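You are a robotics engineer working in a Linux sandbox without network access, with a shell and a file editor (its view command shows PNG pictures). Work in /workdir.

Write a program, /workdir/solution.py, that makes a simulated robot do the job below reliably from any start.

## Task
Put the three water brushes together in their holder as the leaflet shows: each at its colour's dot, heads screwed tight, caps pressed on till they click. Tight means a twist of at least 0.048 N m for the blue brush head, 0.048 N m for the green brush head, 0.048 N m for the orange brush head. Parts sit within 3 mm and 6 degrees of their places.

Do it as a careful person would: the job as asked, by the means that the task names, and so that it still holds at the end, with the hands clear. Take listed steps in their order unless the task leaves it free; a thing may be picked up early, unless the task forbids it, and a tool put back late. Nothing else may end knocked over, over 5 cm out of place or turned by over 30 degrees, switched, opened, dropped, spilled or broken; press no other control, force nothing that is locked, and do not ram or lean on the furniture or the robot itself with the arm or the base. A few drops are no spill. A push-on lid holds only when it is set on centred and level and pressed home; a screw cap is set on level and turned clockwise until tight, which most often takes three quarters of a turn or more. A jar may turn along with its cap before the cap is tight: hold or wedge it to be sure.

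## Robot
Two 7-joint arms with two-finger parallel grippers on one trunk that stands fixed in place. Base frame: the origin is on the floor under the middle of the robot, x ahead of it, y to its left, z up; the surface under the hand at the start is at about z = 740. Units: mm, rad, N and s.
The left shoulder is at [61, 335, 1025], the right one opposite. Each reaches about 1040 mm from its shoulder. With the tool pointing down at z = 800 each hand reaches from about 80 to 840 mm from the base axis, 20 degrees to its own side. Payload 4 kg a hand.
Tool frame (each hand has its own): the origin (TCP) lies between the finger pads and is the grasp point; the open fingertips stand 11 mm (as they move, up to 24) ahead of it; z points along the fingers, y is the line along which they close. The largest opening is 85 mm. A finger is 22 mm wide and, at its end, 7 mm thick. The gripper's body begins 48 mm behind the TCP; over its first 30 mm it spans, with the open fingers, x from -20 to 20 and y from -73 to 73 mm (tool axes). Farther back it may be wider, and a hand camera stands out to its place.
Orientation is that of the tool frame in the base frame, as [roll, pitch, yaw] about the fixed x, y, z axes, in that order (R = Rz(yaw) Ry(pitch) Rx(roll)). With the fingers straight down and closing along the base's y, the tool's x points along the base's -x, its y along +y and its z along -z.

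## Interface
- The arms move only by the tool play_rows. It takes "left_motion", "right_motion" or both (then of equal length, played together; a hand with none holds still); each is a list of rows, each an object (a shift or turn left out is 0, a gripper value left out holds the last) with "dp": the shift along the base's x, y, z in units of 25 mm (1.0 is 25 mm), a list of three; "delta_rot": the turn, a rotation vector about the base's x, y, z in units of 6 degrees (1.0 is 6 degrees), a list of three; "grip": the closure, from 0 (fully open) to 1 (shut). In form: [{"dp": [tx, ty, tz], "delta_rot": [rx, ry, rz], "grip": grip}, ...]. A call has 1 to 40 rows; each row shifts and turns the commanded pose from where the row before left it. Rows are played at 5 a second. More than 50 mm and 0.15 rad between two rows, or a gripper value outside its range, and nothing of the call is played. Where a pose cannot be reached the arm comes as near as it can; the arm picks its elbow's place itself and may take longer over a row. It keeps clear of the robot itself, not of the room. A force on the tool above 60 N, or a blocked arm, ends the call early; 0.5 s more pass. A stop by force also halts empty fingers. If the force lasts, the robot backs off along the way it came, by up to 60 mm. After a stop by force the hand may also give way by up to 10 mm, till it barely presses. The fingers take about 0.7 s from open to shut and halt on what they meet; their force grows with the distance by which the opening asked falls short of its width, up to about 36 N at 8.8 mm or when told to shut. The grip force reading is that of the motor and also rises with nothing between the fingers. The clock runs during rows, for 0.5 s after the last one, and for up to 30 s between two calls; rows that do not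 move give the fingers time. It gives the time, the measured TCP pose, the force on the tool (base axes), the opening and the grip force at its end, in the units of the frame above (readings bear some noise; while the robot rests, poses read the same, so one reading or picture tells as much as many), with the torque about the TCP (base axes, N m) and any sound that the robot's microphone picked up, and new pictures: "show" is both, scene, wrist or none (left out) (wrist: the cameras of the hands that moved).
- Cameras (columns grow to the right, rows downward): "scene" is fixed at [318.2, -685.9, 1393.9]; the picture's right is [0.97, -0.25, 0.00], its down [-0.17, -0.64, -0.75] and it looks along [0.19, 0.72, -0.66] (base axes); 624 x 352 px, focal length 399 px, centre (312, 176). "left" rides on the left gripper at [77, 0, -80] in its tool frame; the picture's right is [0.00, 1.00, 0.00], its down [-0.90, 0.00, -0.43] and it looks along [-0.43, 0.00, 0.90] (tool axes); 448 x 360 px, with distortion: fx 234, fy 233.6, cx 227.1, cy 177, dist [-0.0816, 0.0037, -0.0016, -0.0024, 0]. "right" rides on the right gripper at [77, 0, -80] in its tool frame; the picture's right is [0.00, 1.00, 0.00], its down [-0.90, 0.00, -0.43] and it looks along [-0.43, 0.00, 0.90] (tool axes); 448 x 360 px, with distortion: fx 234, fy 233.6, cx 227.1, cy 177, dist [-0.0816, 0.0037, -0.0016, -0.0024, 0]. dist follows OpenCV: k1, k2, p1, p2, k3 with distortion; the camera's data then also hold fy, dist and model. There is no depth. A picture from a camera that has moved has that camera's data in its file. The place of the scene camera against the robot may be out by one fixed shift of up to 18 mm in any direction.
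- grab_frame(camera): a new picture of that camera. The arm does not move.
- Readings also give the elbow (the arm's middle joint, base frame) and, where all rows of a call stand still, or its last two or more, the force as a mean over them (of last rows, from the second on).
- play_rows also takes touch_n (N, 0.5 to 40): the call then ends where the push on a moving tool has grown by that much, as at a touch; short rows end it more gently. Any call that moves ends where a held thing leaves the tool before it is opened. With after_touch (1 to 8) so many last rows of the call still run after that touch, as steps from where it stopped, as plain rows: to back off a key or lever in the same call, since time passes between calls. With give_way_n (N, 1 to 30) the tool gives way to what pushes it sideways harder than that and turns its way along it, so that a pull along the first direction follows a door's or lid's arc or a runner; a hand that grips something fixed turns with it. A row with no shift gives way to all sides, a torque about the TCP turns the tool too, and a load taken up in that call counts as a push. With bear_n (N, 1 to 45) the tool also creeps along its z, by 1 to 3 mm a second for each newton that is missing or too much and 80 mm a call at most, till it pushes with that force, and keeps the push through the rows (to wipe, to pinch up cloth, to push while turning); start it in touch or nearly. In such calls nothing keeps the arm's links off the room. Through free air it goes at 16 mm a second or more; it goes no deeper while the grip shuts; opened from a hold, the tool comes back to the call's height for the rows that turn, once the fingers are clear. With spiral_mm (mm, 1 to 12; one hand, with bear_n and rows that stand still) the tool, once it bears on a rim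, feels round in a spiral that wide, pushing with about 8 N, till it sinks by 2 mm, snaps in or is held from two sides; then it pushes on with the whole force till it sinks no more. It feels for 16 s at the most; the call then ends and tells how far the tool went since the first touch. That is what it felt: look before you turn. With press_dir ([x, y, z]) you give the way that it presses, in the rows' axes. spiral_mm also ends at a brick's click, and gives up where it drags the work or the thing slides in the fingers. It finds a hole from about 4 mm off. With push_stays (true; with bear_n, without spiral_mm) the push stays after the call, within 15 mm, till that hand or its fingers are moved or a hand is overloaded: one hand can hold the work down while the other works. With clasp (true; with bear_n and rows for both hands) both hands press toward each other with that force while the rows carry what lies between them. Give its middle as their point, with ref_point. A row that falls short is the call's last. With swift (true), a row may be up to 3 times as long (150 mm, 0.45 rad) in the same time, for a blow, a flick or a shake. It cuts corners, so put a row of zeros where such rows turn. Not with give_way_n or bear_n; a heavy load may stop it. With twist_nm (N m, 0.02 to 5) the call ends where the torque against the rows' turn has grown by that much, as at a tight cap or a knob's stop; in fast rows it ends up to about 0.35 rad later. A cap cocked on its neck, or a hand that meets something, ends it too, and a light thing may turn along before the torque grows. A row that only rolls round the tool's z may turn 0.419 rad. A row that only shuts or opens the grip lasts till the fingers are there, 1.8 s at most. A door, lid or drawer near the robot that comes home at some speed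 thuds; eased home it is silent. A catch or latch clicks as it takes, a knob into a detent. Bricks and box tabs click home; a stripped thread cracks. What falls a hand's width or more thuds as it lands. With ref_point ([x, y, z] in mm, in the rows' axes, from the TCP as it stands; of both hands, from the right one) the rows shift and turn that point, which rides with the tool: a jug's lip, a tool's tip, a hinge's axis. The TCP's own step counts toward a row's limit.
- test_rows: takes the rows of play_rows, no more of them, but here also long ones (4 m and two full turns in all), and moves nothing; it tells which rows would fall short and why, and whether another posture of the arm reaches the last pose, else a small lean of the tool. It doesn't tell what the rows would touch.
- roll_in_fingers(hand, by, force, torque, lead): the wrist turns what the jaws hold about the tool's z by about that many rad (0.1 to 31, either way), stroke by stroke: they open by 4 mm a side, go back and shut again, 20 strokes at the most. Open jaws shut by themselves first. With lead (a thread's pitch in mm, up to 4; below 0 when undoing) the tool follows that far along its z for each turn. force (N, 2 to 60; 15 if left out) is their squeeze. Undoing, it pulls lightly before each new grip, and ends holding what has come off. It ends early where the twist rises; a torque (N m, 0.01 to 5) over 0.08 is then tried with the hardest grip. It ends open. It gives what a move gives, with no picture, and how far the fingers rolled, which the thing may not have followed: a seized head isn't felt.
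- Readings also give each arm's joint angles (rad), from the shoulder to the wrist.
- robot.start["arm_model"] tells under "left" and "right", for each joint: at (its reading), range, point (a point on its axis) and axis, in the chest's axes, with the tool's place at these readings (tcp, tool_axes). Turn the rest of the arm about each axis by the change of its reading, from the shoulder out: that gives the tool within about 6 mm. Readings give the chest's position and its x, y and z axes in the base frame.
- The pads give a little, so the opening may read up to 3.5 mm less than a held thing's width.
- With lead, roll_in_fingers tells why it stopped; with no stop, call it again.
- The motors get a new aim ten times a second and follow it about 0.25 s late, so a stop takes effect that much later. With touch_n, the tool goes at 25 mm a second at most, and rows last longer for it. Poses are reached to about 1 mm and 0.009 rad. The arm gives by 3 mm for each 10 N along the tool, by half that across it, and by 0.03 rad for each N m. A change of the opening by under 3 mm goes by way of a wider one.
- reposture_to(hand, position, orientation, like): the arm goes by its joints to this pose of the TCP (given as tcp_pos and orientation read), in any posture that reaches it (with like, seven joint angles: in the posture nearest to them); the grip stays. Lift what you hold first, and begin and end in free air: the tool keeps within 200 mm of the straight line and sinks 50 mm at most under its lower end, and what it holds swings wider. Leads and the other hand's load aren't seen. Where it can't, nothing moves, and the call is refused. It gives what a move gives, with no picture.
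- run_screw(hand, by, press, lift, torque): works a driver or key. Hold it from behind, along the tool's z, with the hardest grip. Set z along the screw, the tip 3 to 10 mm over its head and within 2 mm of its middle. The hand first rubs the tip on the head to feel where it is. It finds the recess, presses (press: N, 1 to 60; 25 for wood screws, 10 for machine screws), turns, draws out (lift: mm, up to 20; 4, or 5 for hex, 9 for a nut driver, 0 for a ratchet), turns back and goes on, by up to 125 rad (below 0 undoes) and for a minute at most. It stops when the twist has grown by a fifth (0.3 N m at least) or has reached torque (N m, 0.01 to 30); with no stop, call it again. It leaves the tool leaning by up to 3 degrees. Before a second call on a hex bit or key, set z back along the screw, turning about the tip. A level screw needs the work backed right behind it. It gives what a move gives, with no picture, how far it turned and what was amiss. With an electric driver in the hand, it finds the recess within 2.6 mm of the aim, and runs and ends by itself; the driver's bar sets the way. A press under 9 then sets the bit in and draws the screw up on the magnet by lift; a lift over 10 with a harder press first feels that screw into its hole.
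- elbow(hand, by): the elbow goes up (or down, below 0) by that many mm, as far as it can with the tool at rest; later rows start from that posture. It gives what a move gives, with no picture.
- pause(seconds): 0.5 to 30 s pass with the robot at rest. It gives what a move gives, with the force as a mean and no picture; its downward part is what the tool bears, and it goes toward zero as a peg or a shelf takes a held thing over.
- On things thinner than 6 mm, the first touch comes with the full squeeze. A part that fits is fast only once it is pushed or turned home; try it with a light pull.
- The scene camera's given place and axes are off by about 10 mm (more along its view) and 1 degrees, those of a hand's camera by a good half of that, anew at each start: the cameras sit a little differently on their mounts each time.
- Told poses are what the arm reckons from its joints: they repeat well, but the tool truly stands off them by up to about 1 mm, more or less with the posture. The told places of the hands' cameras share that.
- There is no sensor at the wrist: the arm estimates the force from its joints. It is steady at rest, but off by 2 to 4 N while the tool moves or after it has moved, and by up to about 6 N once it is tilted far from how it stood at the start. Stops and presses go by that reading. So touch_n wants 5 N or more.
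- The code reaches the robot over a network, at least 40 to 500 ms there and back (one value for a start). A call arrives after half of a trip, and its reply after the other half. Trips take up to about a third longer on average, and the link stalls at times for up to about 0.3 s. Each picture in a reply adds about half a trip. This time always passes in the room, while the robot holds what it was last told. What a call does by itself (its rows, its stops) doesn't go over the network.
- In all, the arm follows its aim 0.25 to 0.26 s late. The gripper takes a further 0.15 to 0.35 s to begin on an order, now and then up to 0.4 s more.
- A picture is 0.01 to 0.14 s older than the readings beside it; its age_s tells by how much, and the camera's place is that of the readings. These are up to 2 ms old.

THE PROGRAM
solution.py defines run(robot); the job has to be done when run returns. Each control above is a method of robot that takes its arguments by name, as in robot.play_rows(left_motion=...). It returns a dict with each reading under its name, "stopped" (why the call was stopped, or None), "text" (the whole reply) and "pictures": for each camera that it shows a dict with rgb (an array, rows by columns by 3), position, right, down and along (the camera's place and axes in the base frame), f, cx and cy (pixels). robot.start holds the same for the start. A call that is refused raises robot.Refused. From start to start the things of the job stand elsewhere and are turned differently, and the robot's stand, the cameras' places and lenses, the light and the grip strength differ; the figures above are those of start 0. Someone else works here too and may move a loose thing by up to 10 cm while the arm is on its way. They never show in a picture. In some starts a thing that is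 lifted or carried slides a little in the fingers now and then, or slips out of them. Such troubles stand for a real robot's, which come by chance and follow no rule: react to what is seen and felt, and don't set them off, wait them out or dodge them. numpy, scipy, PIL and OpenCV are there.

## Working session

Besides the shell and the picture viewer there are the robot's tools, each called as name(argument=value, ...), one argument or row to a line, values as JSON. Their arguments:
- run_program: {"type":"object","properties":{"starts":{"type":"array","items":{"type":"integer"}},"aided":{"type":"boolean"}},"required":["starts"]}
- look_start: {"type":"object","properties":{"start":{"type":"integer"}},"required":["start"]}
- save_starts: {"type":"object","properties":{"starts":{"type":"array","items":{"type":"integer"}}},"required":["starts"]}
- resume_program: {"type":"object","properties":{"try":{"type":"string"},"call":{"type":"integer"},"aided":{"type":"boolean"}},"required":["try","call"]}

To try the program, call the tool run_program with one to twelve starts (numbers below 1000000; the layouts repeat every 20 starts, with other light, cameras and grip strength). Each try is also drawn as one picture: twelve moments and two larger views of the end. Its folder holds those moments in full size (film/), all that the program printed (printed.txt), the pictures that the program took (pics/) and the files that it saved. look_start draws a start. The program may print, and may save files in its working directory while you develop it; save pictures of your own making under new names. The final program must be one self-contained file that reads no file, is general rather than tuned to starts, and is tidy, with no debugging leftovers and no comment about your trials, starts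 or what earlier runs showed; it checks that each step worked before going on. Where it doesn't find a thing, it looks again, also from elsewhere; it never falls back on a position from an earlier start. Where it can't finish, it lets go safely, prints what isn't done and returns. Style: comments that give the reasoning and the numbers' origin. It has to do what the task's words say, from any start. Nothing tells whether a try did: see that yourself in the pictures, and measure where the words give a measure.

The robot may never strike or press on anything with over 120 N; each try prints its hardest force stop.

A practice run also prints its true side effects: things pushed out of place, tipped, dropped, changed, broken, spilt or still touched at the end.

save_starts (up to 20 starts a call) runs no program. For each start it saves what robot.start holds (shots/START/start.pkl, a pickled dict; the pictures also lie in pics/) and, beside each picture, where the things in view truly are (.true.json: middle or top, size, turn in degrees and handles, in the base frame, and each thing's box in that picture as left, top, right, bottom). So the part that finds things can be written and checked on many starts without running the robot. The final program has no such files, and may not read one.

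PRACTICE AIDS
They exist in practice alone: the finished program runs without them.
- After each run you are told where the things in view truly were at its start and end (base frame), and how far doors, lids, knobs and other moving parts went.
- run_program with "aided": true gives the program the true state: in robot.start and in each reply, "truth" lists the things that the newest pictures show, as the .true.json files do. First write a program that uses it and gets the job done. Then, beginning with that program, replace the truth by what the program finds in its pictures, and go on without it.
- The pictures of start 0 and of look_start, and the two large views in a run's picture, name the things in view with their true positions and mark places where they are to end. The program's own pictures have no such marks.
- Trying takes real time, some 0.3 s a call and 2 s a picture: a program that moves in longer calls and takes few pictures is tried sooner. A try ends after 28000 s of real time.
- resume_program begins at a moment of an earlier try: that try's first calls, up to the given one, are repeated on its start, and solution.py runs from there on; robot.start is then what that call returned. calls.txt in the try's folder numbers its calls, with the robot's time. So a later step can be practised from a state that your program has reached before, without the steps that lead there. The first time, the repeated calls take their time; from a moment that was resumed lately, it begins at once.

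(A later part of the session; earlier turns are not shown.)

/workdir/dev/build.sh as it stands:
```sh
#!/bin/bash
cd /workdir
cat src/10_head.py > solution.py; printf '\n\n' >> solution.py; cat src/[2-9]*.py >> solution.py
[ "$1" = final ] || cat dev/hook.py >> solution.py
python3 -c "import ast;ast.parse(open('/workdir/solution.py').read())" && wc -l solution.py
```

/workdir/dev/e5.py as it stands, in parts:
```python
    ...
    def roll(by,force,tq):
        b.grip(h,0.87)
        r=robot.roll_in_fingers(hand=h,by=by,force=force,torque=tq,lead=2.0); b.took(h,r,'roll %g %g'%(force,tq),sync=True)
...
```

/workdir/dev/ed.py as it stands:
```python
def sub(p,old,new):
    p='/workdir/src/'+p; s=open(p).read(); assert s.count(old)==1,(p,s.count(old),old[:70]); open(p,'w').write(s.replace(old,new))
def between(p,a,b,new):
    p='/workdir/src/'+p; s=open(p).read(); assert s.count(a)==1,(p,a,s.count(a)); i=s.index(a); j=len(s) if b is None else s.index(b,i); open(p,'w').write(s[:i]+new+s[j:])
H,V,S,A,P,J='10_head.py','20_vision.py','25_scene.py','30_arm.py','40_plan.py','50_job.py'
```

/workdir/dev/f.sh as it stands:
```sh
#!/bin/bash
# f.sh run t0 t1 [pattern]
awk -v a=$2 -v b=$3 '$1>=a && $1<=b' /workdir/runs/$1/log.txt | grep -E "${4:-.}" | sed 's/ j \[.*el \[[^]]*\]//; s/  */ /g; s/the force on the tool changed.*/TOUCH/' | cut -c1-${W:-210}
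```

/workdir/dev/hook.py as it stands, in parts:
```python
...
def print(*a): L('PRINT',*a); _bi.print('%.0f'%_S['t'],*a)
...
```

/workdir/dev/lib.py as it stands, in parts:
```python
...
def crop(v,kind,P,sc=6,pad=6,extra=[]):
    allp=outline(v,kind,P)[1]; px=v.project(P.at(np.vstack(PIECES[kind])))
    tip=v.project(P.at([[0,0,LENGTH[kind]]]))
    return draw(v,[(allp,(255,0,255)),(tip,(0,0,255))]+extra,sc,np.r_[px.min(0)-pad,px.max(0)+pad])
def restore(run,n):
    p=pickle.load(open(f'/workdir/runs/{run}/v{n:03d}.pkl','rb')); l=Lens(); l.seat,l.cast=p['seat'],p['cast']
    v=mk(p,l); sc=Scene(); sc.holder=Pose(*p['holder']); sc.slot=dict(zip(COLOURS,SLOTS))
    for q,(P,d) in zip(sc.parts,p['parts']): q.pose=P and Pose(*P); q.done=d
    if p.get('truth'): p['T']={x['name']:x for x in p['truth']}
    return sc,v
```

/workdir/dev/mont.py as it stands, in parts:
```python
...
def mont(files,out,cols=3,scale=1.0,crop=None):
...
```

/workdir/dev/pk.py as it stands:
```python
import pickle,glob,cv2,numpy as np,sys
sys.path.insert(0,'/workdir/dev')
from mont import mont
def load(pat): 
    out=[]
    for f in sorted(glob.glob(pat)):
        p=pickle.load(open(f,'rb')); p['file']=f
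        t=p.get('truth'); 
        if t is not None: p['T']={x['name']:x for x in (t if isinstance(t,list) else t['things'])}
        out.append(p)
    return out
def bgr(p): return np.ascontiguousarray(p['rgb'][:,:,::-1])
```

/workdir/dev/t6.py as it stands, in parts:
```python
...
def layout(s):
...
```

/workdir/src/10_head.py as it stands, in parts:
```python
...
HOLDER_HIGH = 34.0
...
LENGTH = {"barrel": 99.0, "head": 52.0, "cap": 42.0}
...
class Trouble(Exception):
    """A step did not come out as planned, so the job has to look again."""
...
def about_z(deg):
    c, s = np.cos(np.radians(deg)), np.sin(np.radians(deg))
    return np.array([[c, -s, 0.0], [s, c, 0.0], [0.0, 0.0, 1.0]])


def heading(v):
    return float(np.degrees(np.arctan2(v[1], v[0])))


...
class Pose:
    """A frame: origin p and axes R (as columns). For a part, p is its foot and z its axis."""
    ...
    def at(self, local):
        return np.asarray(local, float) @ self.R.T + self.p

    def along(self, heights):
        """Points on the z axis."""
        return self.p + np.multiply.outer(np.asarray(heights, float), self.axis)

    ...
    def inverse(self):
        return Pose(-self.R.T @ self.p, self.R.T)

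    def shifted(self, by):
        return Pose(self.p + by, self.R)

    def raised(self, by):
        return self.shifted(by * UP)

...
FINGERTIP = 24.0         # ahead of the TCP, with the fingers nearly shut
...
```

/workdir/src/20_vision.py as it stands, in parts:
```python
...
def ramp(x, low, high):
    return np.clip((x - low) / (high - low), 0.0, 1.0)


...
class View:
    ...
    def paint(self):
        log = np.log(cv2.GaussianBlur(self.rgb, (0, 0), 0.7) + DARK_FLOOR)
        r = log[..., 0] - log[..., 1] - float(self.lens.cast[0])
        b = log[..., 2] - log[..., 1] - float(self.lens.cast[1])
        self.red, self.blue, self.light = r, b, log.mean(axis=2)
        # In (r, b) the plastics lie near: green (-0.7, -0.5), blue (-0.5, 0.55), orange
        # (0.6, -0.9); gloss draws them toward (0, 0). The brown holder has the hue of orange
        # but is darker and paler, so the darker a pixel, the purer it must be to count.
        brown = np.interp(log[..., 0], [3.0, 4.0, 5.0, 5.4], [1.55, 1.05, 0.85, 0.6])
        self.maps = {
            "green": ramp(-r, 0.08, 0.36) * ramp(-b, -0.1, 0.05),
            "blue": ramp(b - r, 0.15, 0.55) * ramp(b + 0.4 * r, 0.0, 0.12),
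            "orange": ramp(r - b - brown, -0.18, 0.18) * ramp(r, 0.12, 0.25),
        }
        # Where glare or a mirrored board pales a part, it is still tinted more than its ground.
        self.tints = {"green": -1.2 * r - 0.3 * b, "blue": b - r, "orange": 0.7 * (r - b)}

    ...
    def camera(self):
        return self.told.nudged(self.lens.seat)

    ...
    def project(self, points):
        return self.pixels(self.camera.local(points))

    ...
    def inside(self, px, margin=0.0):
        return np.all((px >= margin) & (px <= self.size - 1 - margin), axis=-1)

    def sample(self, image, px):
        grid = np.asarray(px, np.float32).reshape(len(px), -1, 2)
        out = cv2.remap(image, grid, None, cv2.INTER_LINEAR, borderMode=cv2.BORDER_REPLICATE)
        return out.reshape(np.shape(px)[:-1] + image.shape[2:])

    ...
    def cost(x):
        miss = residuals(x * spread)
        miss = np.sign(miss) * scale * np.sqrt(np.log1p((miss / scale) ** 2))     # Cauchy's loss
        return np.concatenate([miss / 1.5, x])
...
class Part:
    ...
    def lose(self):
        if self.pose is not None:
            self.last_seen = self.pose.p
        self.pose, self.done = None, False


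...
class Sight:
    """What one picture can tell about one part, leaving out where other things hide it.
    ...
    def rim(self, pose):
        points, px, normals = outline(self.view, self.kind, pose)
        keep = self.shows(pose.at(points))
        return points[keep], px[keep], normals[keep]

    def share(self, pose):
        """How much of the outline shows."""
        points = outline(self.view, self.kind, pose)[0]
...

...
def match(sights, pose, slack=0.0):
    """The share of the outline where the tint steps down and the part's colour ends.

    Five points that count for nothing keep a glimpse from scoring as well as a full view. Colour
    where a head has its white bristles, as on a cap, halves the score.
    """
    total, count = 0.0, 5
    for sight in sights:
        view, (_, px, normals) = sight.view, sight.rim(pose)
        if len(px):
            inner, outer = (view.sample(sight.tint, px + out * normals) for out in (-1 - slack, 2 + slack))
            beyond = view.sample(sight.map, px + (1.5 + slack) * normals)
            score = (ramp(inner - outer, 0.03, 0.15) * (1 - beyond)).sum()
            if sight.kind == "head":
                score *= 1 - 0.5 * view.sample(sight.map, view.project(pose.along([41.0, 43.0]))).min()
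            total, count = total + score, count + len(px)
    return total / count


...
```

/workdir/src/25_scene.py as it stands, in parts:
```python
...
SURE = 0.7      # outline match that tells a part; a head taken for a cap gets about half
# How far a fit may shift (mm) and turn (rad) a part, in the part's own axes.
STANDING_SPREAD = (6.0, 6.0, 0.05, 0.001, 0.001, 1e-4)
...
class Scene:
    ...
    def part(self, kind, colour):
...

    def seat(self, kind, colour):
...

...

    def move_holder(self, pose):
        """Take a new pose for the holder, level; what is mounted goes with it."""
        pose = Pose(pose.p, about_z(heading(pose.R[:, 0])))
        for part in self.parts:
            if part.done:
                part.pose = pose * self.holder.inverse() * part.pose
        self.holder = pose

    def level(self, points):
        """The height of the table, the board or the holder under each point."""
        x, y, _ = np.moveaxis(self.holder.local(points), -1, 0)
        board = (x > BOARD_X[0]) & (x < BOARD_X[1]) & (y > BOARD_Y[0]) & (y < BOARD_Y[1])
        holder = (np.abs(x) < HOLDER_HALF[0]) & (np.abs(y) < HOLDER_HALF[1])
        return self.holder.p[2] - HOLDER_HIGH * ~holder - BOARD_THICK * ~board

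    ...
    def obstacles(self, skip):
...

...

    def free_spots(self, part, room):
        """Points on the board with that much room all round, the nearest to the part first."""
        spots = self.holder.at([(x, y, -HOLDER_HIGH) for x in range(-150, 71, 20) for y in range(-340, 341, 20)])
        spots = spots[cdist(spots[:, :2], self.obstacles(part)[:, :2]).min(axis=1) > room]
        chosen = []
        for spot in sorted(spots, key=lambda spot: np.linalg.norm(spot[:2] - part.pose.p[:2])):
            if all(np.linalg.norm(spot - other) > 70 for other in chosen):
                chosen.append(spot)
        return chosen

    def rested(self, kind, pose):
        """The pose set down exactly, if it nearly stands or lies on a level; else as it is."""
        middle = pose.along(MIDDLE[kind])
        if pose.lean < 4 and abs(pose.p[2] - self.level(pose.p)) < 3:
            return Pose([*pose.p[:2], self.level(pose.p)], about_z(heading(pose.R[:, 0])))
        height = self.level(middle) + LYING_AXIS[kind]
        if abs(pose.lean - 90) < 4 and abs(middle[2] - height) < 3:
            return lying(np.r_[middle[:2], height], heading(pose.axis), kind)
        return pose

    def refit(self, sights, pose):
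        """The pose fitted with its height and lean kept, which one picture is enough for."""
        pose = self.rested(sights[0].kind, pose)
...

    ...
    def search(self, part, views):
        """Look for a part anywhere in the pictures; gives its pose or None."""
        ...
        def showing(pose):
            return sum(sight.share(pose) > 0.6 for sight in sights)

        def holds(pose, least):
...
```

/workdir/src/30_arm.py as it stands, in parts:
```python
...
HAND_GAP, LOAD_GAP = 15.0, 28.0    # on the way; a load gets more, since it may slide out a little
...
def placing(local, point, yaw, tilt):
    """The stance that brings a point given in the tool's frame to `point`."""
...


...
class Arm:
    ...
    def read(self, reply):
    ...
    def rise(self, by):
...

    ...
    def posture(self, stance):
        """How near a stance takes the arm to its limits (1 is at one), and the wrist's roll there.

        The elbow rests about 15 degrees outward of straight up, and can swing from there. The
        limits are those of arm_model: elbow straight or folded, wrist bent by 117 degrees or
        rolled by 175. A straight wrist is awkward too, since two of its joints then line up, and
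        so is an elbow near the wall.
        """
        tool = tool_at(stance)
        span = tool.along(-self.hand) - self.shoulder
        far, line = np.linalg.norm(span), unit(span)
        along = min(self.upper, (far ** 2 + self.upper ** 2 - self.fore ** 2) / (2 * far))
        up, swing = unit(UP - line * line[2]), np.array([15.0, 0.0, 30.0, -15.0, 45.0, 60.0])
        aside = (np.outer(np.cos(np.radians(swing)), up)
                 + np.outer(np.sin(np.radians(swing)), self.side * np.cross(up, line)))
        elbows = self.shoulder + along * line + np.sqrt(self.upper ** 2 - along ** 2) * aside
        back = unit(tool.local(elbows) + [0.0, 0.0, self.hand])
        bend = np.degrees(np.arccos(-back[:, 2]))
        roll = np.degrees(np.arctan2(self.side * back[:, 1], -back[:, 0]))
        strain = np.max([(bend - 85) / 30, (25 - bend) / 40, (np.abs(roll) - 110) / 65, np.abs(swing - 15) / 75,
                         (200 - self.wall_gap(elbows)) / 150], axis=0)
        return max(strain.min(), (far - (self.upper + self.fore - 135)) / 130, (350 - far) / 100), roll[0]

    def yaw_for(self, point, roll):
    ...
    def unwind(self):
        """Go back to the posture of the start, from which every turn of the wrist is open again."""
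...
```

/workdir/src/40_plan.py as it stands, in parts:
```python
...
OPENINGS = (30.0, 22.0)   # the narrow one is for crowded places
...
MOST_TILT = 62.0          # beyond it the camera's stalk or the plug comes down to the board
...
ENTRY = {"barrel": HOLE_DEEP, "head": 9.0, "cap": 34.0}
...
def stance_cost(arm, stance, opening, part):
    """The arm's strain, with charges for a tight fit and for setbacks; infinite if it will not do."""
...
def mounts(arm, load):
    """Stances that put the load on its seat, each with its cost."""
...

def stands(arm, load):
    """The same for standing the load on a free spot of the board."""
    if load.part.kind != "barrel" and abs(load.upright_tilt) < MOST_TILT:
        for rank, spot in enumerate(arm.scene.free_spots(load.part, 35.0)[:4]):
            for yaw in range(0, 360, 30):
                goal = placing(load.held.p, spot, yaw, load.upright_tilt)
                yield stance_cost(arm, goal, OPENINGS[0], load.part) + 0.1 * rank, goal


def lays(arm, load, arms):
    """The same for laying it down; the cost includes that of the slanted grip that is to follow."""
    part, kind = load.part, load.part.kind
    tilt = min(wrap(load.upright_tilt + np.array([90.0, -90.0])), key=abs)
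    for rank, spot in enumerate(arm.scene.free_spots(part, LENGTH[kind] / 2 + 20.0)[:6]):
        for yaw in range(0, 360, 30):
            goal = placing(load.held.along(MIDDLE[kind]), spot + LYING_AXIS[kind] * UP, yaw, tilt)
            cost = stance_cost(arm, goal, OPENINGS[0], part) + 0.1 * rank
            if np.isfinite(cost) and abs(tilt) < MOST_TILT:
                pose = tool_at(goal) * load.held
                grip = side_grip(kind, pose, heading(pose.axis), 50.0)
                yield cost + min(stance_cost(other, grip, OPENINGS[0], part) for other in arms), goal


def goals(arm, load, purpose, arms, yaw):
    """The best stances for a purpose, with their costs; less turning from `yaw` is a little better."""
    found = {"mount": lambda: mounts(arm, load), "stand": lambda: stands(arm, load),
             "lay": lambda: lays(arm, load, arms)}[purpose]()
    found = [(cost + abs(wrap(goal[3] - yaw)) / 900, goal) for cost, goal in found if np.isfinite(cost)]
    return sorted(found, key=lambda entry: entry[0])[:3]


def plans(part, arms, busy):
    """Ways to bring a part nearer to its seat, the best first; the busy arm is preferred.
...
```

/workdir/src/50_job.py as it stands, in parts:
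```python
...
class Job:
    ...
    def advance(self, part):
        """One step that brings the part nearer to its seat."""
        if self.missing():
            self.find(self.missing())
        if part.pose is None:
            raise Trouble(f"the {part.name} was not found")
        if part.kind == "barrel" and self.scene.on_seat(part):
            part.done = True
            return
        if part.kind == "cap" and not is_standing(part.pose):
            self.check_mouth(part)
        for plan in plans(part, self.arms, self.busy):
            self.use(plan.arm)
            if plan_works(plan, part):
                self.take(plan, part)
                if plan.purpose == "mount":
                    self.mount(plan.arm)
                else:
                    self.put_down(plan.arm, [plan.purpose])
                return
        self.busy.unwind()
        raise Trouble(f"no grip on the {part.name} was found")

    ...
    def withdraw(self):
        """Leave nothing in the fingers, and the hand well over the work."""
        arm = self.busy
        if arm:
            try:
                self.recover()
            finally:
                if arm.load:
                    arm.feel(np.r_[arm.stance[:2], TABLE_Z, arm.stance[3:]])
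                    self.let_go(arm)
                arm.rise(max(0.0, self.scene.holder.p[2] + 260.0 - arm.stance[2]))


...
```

View /tmp/m.png

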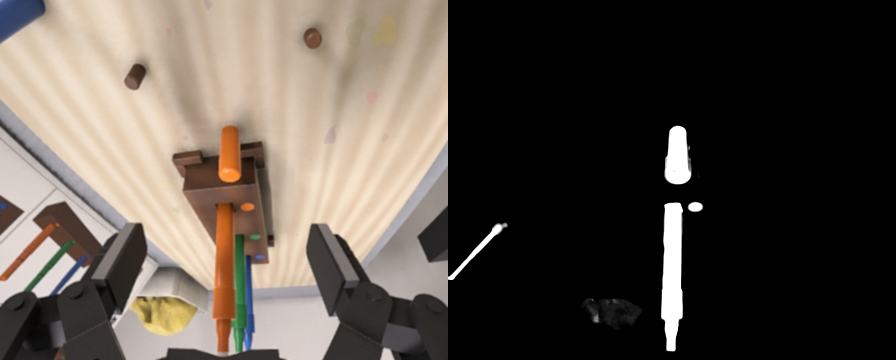

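```bash
cd /workdir; cat > dev/t10.py <<'EOF'
# search regression over logged runs: every logged view pair of the survey
exec(open('/workdir/dev/lib.py').read())
import re
bad=0;n=0;ms={}
for d in sorted(glob.glob('runs/01[0-9]_start*')):
    run=d[5:]
    if not os.path.exists(d+'/log.txt'): continue
    seen=set()
    for l in open(d+'/log.txt'):
        m=re.search(r'SEARCH (\w+) (\w+) \[(.*?)\] (.*)',l)
        if not m or (m[1],m[2]) in seen: continue
        c,k=m[1],m[2]; ns=[int(x[1:]) for x in m[3].split(',')]
        t=re.search(r'\(\[([^\]]*)\], (\S+), (\d+), \S+\)$',m[4])
        if not t: continue
        sc,_=restore(run,ns[-1]); vs=[restore(run,i)[1] for i in ns]; part=sc.part(k,c); part.pose=None
        P=sc.search(part,vs); T=np.array(eval(t[1])); n+=1
        if P is None: print(run,c,k,ns,'none'); continue
        seen.add((c,k)); e=np.linalg.norm(P.along(LENGTH[k]/2)-T); sco=match([Sight(sc,v,part) for v in vs],P); ms.setdefault(c+k,[]).append(sco)
        if e>4.5 or abs(P.lean-int(t[3]))>10: print(run,c,k,ns,'BAD %.1f'%e,P.lean,sco)
print(n,{k:'%.2f/%.2f'%(min(v),np.median(v)) for k,v in ms.items()})
EOF
sed -i '1s/$/\nimport os/' dev/lib.py; python3 dev/t10.py; python3 - <<'EOF'
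exec(open('/workdir/dev/ed.py').read())
sub(V,'''        # Where glare or a mirrored''','''        # Blur carries orange some pixels into the dark wood, so it ends where it is half as bright.
        bright = cv2.dilate(self.rgb[..., 0] * self.maps["orange"], np.ones((7, 7), np.uint8))
        self.maps["orange"] *= ramp(self.rgb[..., 0] / (bright + 1.0), 0.35, 0.6)
        # Where glare or a mirrored''')
sub(V,'''            beyond = view.sample(sight.map, px + (1.5 + slack) * normals)
            score = (ramp(inner - outer, 0.03, 0.15) * (1 - beyond)).sum()
''','''            within, beyond = (view.sample(sight.map, px + out * normals) for out in (-1 - slack, 1.5 + slack))
            score = (np.maximum(ramp(inner - outer, 0.03, 0.15), within) * (1 - beyond)).sum()
''')
sub(V,"The share of the outline where the tint steps down and the part's colour ends.","The share of the outline where the part's colour, or at least its tint, ends.")
EOF
echo; python3 dev/t10.py; python3 dev/t9.py
```

```text
010_start13 green head [6, 7, 13, 14] BAD 5.8 0.00015441506040618952 0.8910925
011_start17 orange cap [6, 7, 13, 14] none
011_start17 orange cap [7, 13, 14, 15] BAD 22.2 89.99995490735695 0.7747304802800148
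011_start7 orange cap [6, 7, 13, 14] BAD 8.8 0.0001114624302574415 0.7368473220861289
011_start8 green head [6, 7, 13, 14] none
92 {'orangebarrel': '0.93/0.97', 'greenbarrel': '0.95/0.95', 'bluebarrel': '0.97/0.98', 'orangehead': '0.85/0.93', 'greenhead': '0.81/0.89', 'bluehead': '0.85/0.90', 'orangecap': '0.74/0.89', 'greencap': '0.81/0.94', 'bluecap': '0.85/0.94'}

010_start13 green head [6, 7, 13, 14] BAD 5.8 0.00015441506040618952 0.8910925
011_start7 orange cap [6, 7, 13, 14] BAD 8.8 0.0001114624302574415 0.7374469471377079
011_start8 green head [6, 7, 13, 14] none
91 {'orangebarrel': '0.93/0.97', 'greenbarrel': '0.95/0.95', 'bluebarrel': '0.97/0.98', 'orangehead': '0.85/0.93', 'greenhead': '0.81/0.89', 'bluehead': '0.85/0.90', 'orangecap': '0.74/0.89', 'greencap': '0.81/0.94', 'bluecap': '0.85/0.94'}
('CONF', 'barrel', '', False) 65 along -0.42+-0.58 max 1.7 across 0.24+-0.74 max 1.4 match min 0.84 med 0.96 rival max 0.00
('CONF', 'cap', '', False) 4 along 0.39+-0.89 max 1.2 across -0.50+-0.65 max 1.2 match min 0.81 med 0.86 rival max 0.64
('CONF', 'cap', '', True) 23 along -0.07+-0.80 max 1.3 across 0.01+-0.66 max 1.6 match min 0.86 med 0.91 rival max 0.63
('CONF', 'head', '', True) 30 along -0.19+-0.65 max 1.3 across 0.03+-0.66 max 1.8 match min 0.78 med 0.87 rival max 0.60
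('SEAT', 'barrel', 'blue', True) 3 along -0.19+-0.08 max 0.3 across -0.11+-0.25 max 0.4 match min 0.89 med 0.90 rival max 0.00
('SEAT', 'barrel', 'green', True) 3 along -0.76+-0.23 max 0.9 across -0.23+-0.30 max 0.5 match min 0.89 med 0.90 rival max 0.00
('SEAT', 'barrel', 'orange', True) 8 along -0.33+-0.18 max 0.5 across -0.18+-0.20 max 0.4 match min 0.78 med 0.84 rival max 0.00
('SEAT', 'head', 'blue', True) 3 along -1.06+-0.20 max 1.3 across 0.97+-1.65 max 3.3 match min 0.31 med 0.68 rival max 0.00
('SEAT', 'head', 'green', True) 3 along -0.31+-0.30 max 0.7 across -0.11+-0.52 max 0.6 match min 0.69 med 0.74 rival max 0.00
('SEAT', 'head', 'orange', True) 4 along 0.31+-0.37 max 0.7 across -0.12+-0.30 max 0.4 match min 0.74 med 0.74 rival max 0.00
```

```bash
cd /workdir; dev/f.sh 010_start13 0 400 "(SEARCH|CONF) green head"; dev/f.sh 011_start7 0 900 "(SEARCH|CONF) orange cap|take.*orange cap"; dev/f.sh 011_start8 0 900 "(SEARCH|CONF) green head"; cat > /tmp/t.py <<'EOF'
exec(open('/workdir/dev/lib.py').read())
ims=[]
for run,k,c,T in [('011_start7','cap','orange',[638,-194,757]),('010_start13','head','green',[339,-222,757.5]),('011_start8','head','green',[427,-144,759])]:
  for n in (13,14):
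    sc,v=restore(run,n); part=sc.part(k,c); s=[Sight(sc,v,part)]; P=Pose(T); print(run,n,match(s,sc.refit(s,P)),sc.refit(s,P).p,s[0].share(P))
    if v.inside(v.project(P.p),10): ims.append(crop(v,k,P,4,25,[(s[0].rim(P)[1],(0,255,255))]))
mont(ims,'/tmp/m.png',6)
EOF
python3 /tmp/t.py
```

```text
 56.5 SEARCH green head [v6,v7,v13,v14] (array([ 335.7, -226.5, 783.5]), 0, '0.89') ([339.0, -222.0, 784.0], -50.0, 0, 758.0)
 376.0 CONF green head ([339.6, -221.8, 783.5], 0, 0.0) ([339.0, -222.0, 784.0], -50.0, 0, 758.0) m 0.86 r 0.52
 385.5 CONF green head ([339.6, -221.7, 783.5], 0, 0.0) ([339.0, -222.0, 784.0], -50.0, 0, 758.0) m 0.92 r 0.48
 70.3 SEARCH orange cap [v6,v7,v13,v14] (array([ 639.5, -202.5, 777.5]), 0, '0.74') ([638.0, -194.0, 779.0], 22.0, 0, 758.0)
 116.2 SEARCH orange cap [v17] (array([ 639.9, -194.2, 777.6]), 0, '0.92') ([638.0, -194.0, 779.0], 22.0, 0, 758.0)
 708.0 take Plan(0.62 right [ 639.9 -194.2 788.6 210. 0. ] 30.0 mount [ 533.7 -88.8 904.5 -159.7 -0. ]) orange cap 
 713.5 CONF orange cap ([637.4, -193.1, 777.5], 0, 0.0) ([638.0, -194.0, 779.0], 22.0, 0, 758.0) m 0.91 r 0.34
 724.0 CONF orange cap ([637.2, -193.0, 777.5], 0, 0.0) ([638.0, -194.0, 779.0], 22.0, 0, 758.0) m 0.94 r 0.49
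 58.5 SEARCH green head [v6,v7,v13,v14] None ([427.0, -144.0, 784.0], -154.0, 0, 758.0)
 69.0 SEARCH green head [v7,v13,v14,v15] (array([ 425.2, -144.7, 786.7]), 3, '0.81') ([427.0, -144.0, 784.0], -154.0, 0, 758.0)
011_start7 13 0.3252521934716598 [ 638.   -194.    756.46] 0.47368421052631576
011_start7 14 0.0 [ 638.   -194.    756.46] 0.0
010_start13 13 0.0 [ 339.   -222.    757.48] 0.0
010_start13 14 0.0 [ 339.   -222.    757.48] 0.0
011_start8 13 0.4489796 [ 424.74 -144.34  759.4 ] 0.7678571428571429
011_start8 14 0.0 [ 427.  -144.   759.4] 0.0
```

View /tmp/m.png

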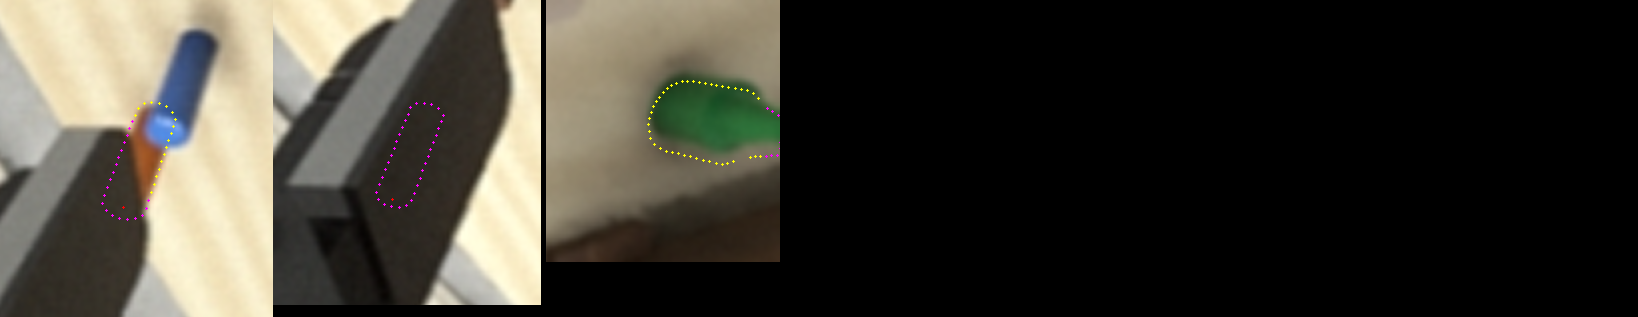

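```bash
cd /workdir; python3 - <<'EOF'
exec(open('/workdir/dev/ed.py').read())
sub(S,'''            return sum(sight.share(pose) > 0.6 for sight in sights)
''','''            return sum(sight.share(pose) > 0.6 and np.linalg.norm(pose.p - sight.view.camera.p) < NEAR
                       for sight in sights)
''')
sub(S,'''# How far a fit may shift''','''NEAR = 420.0    # from farther off, a part is under 8 px wide
# How far a fit may shift''')
between(S,"    def move_holder(self, pose):","    def level(",'''    def move_holder(self, pose):
        """Take a new reckoning of the holder's pose, level; the parts' places go with it."""
        pose = Pose(pose.p, about_z(heading(pose.R[:, 0])))
        for part in self.parts:
            if part.done:
                part.pose = pose * self.holder.inverse() * part.pose
            elif part.pose is not None:
                part.pose = part.pose.shifted(pose.p - self.holder.p)
        self.holder = pose

''')
between(S,"    def free_spots(self, part, room):","    def rested(",'''    def free_spots(self, part, room, cost=lambda spot: 0.0):
        """Points on the board with that much room all round; the near and cheap ones come first."""
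        spots = self.holder.at([(x, y, -HOLDER_HIGH) for x in range(-150, 71, 20) for y in range(-340, 341, 20)])
        spots = spots[cdist(spots[:, :2], self.obstacles(part)[:, :2]).min(axis=1) > room]
        chosen = []
        for spot in sorted(spots, key=lambda spot: np.linalg.norm(spot[:2] - part.pose.p[:2]) / 500 + cost(spot)):
            if all(np.linalg.norm(spot - other) > 70 for other in chosen):
                chosen.append(spot)
        return chosen

''')
sub(A,'''        return max(strain.min(), (far - (self.upper + self.fore - 135)) / 130, (350 - far) / 100), roll[0]
''','''        return max(strain.min(), self.stretch(tool.along(-self.hand))), roll[0]

    def stretch(self, wrist):
        """How near the elbow is to being straight or folded, with the wrist at that point."""
        far = np.linalg.norm(wrist - self.shoulder)
        return max((far - (self.upper + self.fore - 135)) / 130, (350 - far) / 100)
''')
between(P,"def stands(arm, load):","def lays(",'''def stands(arm, load, arms):
    """The same for standing the load on the board, where some arm can carry it on to its seat."""
    part = load.part
    high = arm.scene.seat(part.kind, part.colour).raised(ENTRY[part.kind] + 2 * LOAD_GAP).p

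    def stretch(other, point):
        return max(0.3, other.stretch(np.r_[point[:2], high[2] + other.hand + FINGERTIP]))

    def onward(spot):
        return max(stretch(arm, spot) - 0.4, min(max(stretch(other, spot), stretch(other, high)) for other in arms))

    if part.kind != "barrel" and abs(load.upright_tilt) < MOST_TILT:
        for rank, spot in enumerate(arm.scene.free_spots(part, 35.0, lambda spot: 2 * onward(spot))[:4]):
            for yaw in range(0, 360, 30):
                goal = placing(load.held.p, spot, yaw, load.upright_tilt)
                yield stance_cost(arm, goal, OPENINGS[0], part) + 0.2 * rank, goal


''')
sub(P,'''    found = {"mount": lambda: mounts(arm, load), "stand": lambda: stands(arm, load),
             "lay": lambda: lays(arm, load, arms)}[purpose]()
''','''    found = mounts(arm, load) if purpose == "mount" else {"stand": stands, "lay": lays}[purpose](arm, load, arms)
''')
sub(J,'''        self.busy.unwind()
        raise Trouble(f"no grip''','''        # The part may have been misread, or the arm may be wound up; both are begun afresh.
        part.lose()
        self.views = []
        self.busy.unwind()
        raise Trouble(f"no grip''')
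sub(J,"arm.rise(max(0.0, self.scene.holder.p[2] + 260.0 - arm.stance[2]))","arm.rise(max(0.0, self.scene.holder.p[2] + 190.0 - arm.stance[2]))")
EOF
dev/build.sh; cat > /tmp/t.py <<'EOF'
exec(open('/workdir/dev/t6.py').read().split("if __name__")[0])
j=layout(17); sc=j.scene
for p in sc.parts[:8]: p.pose=sc.seat(p.kind,p.colour); p.done=True
p=sc.parts[8]; t0=time.time()
for pl in plans(p,j.arms,j.arms[1]):
    if pl.purpose=='stand': print(pl.arm.name,pl.cost,pl.grip,pl.goal); break
print(time.time()-t0)
EOF
python3 /tmp/t.py
```

```text
1791 solution.py
right 0.6667680581432461 [603. -98. 790. 345.   0.] [505. -20. 790. 300.   0.]
0.7121946811676025
```

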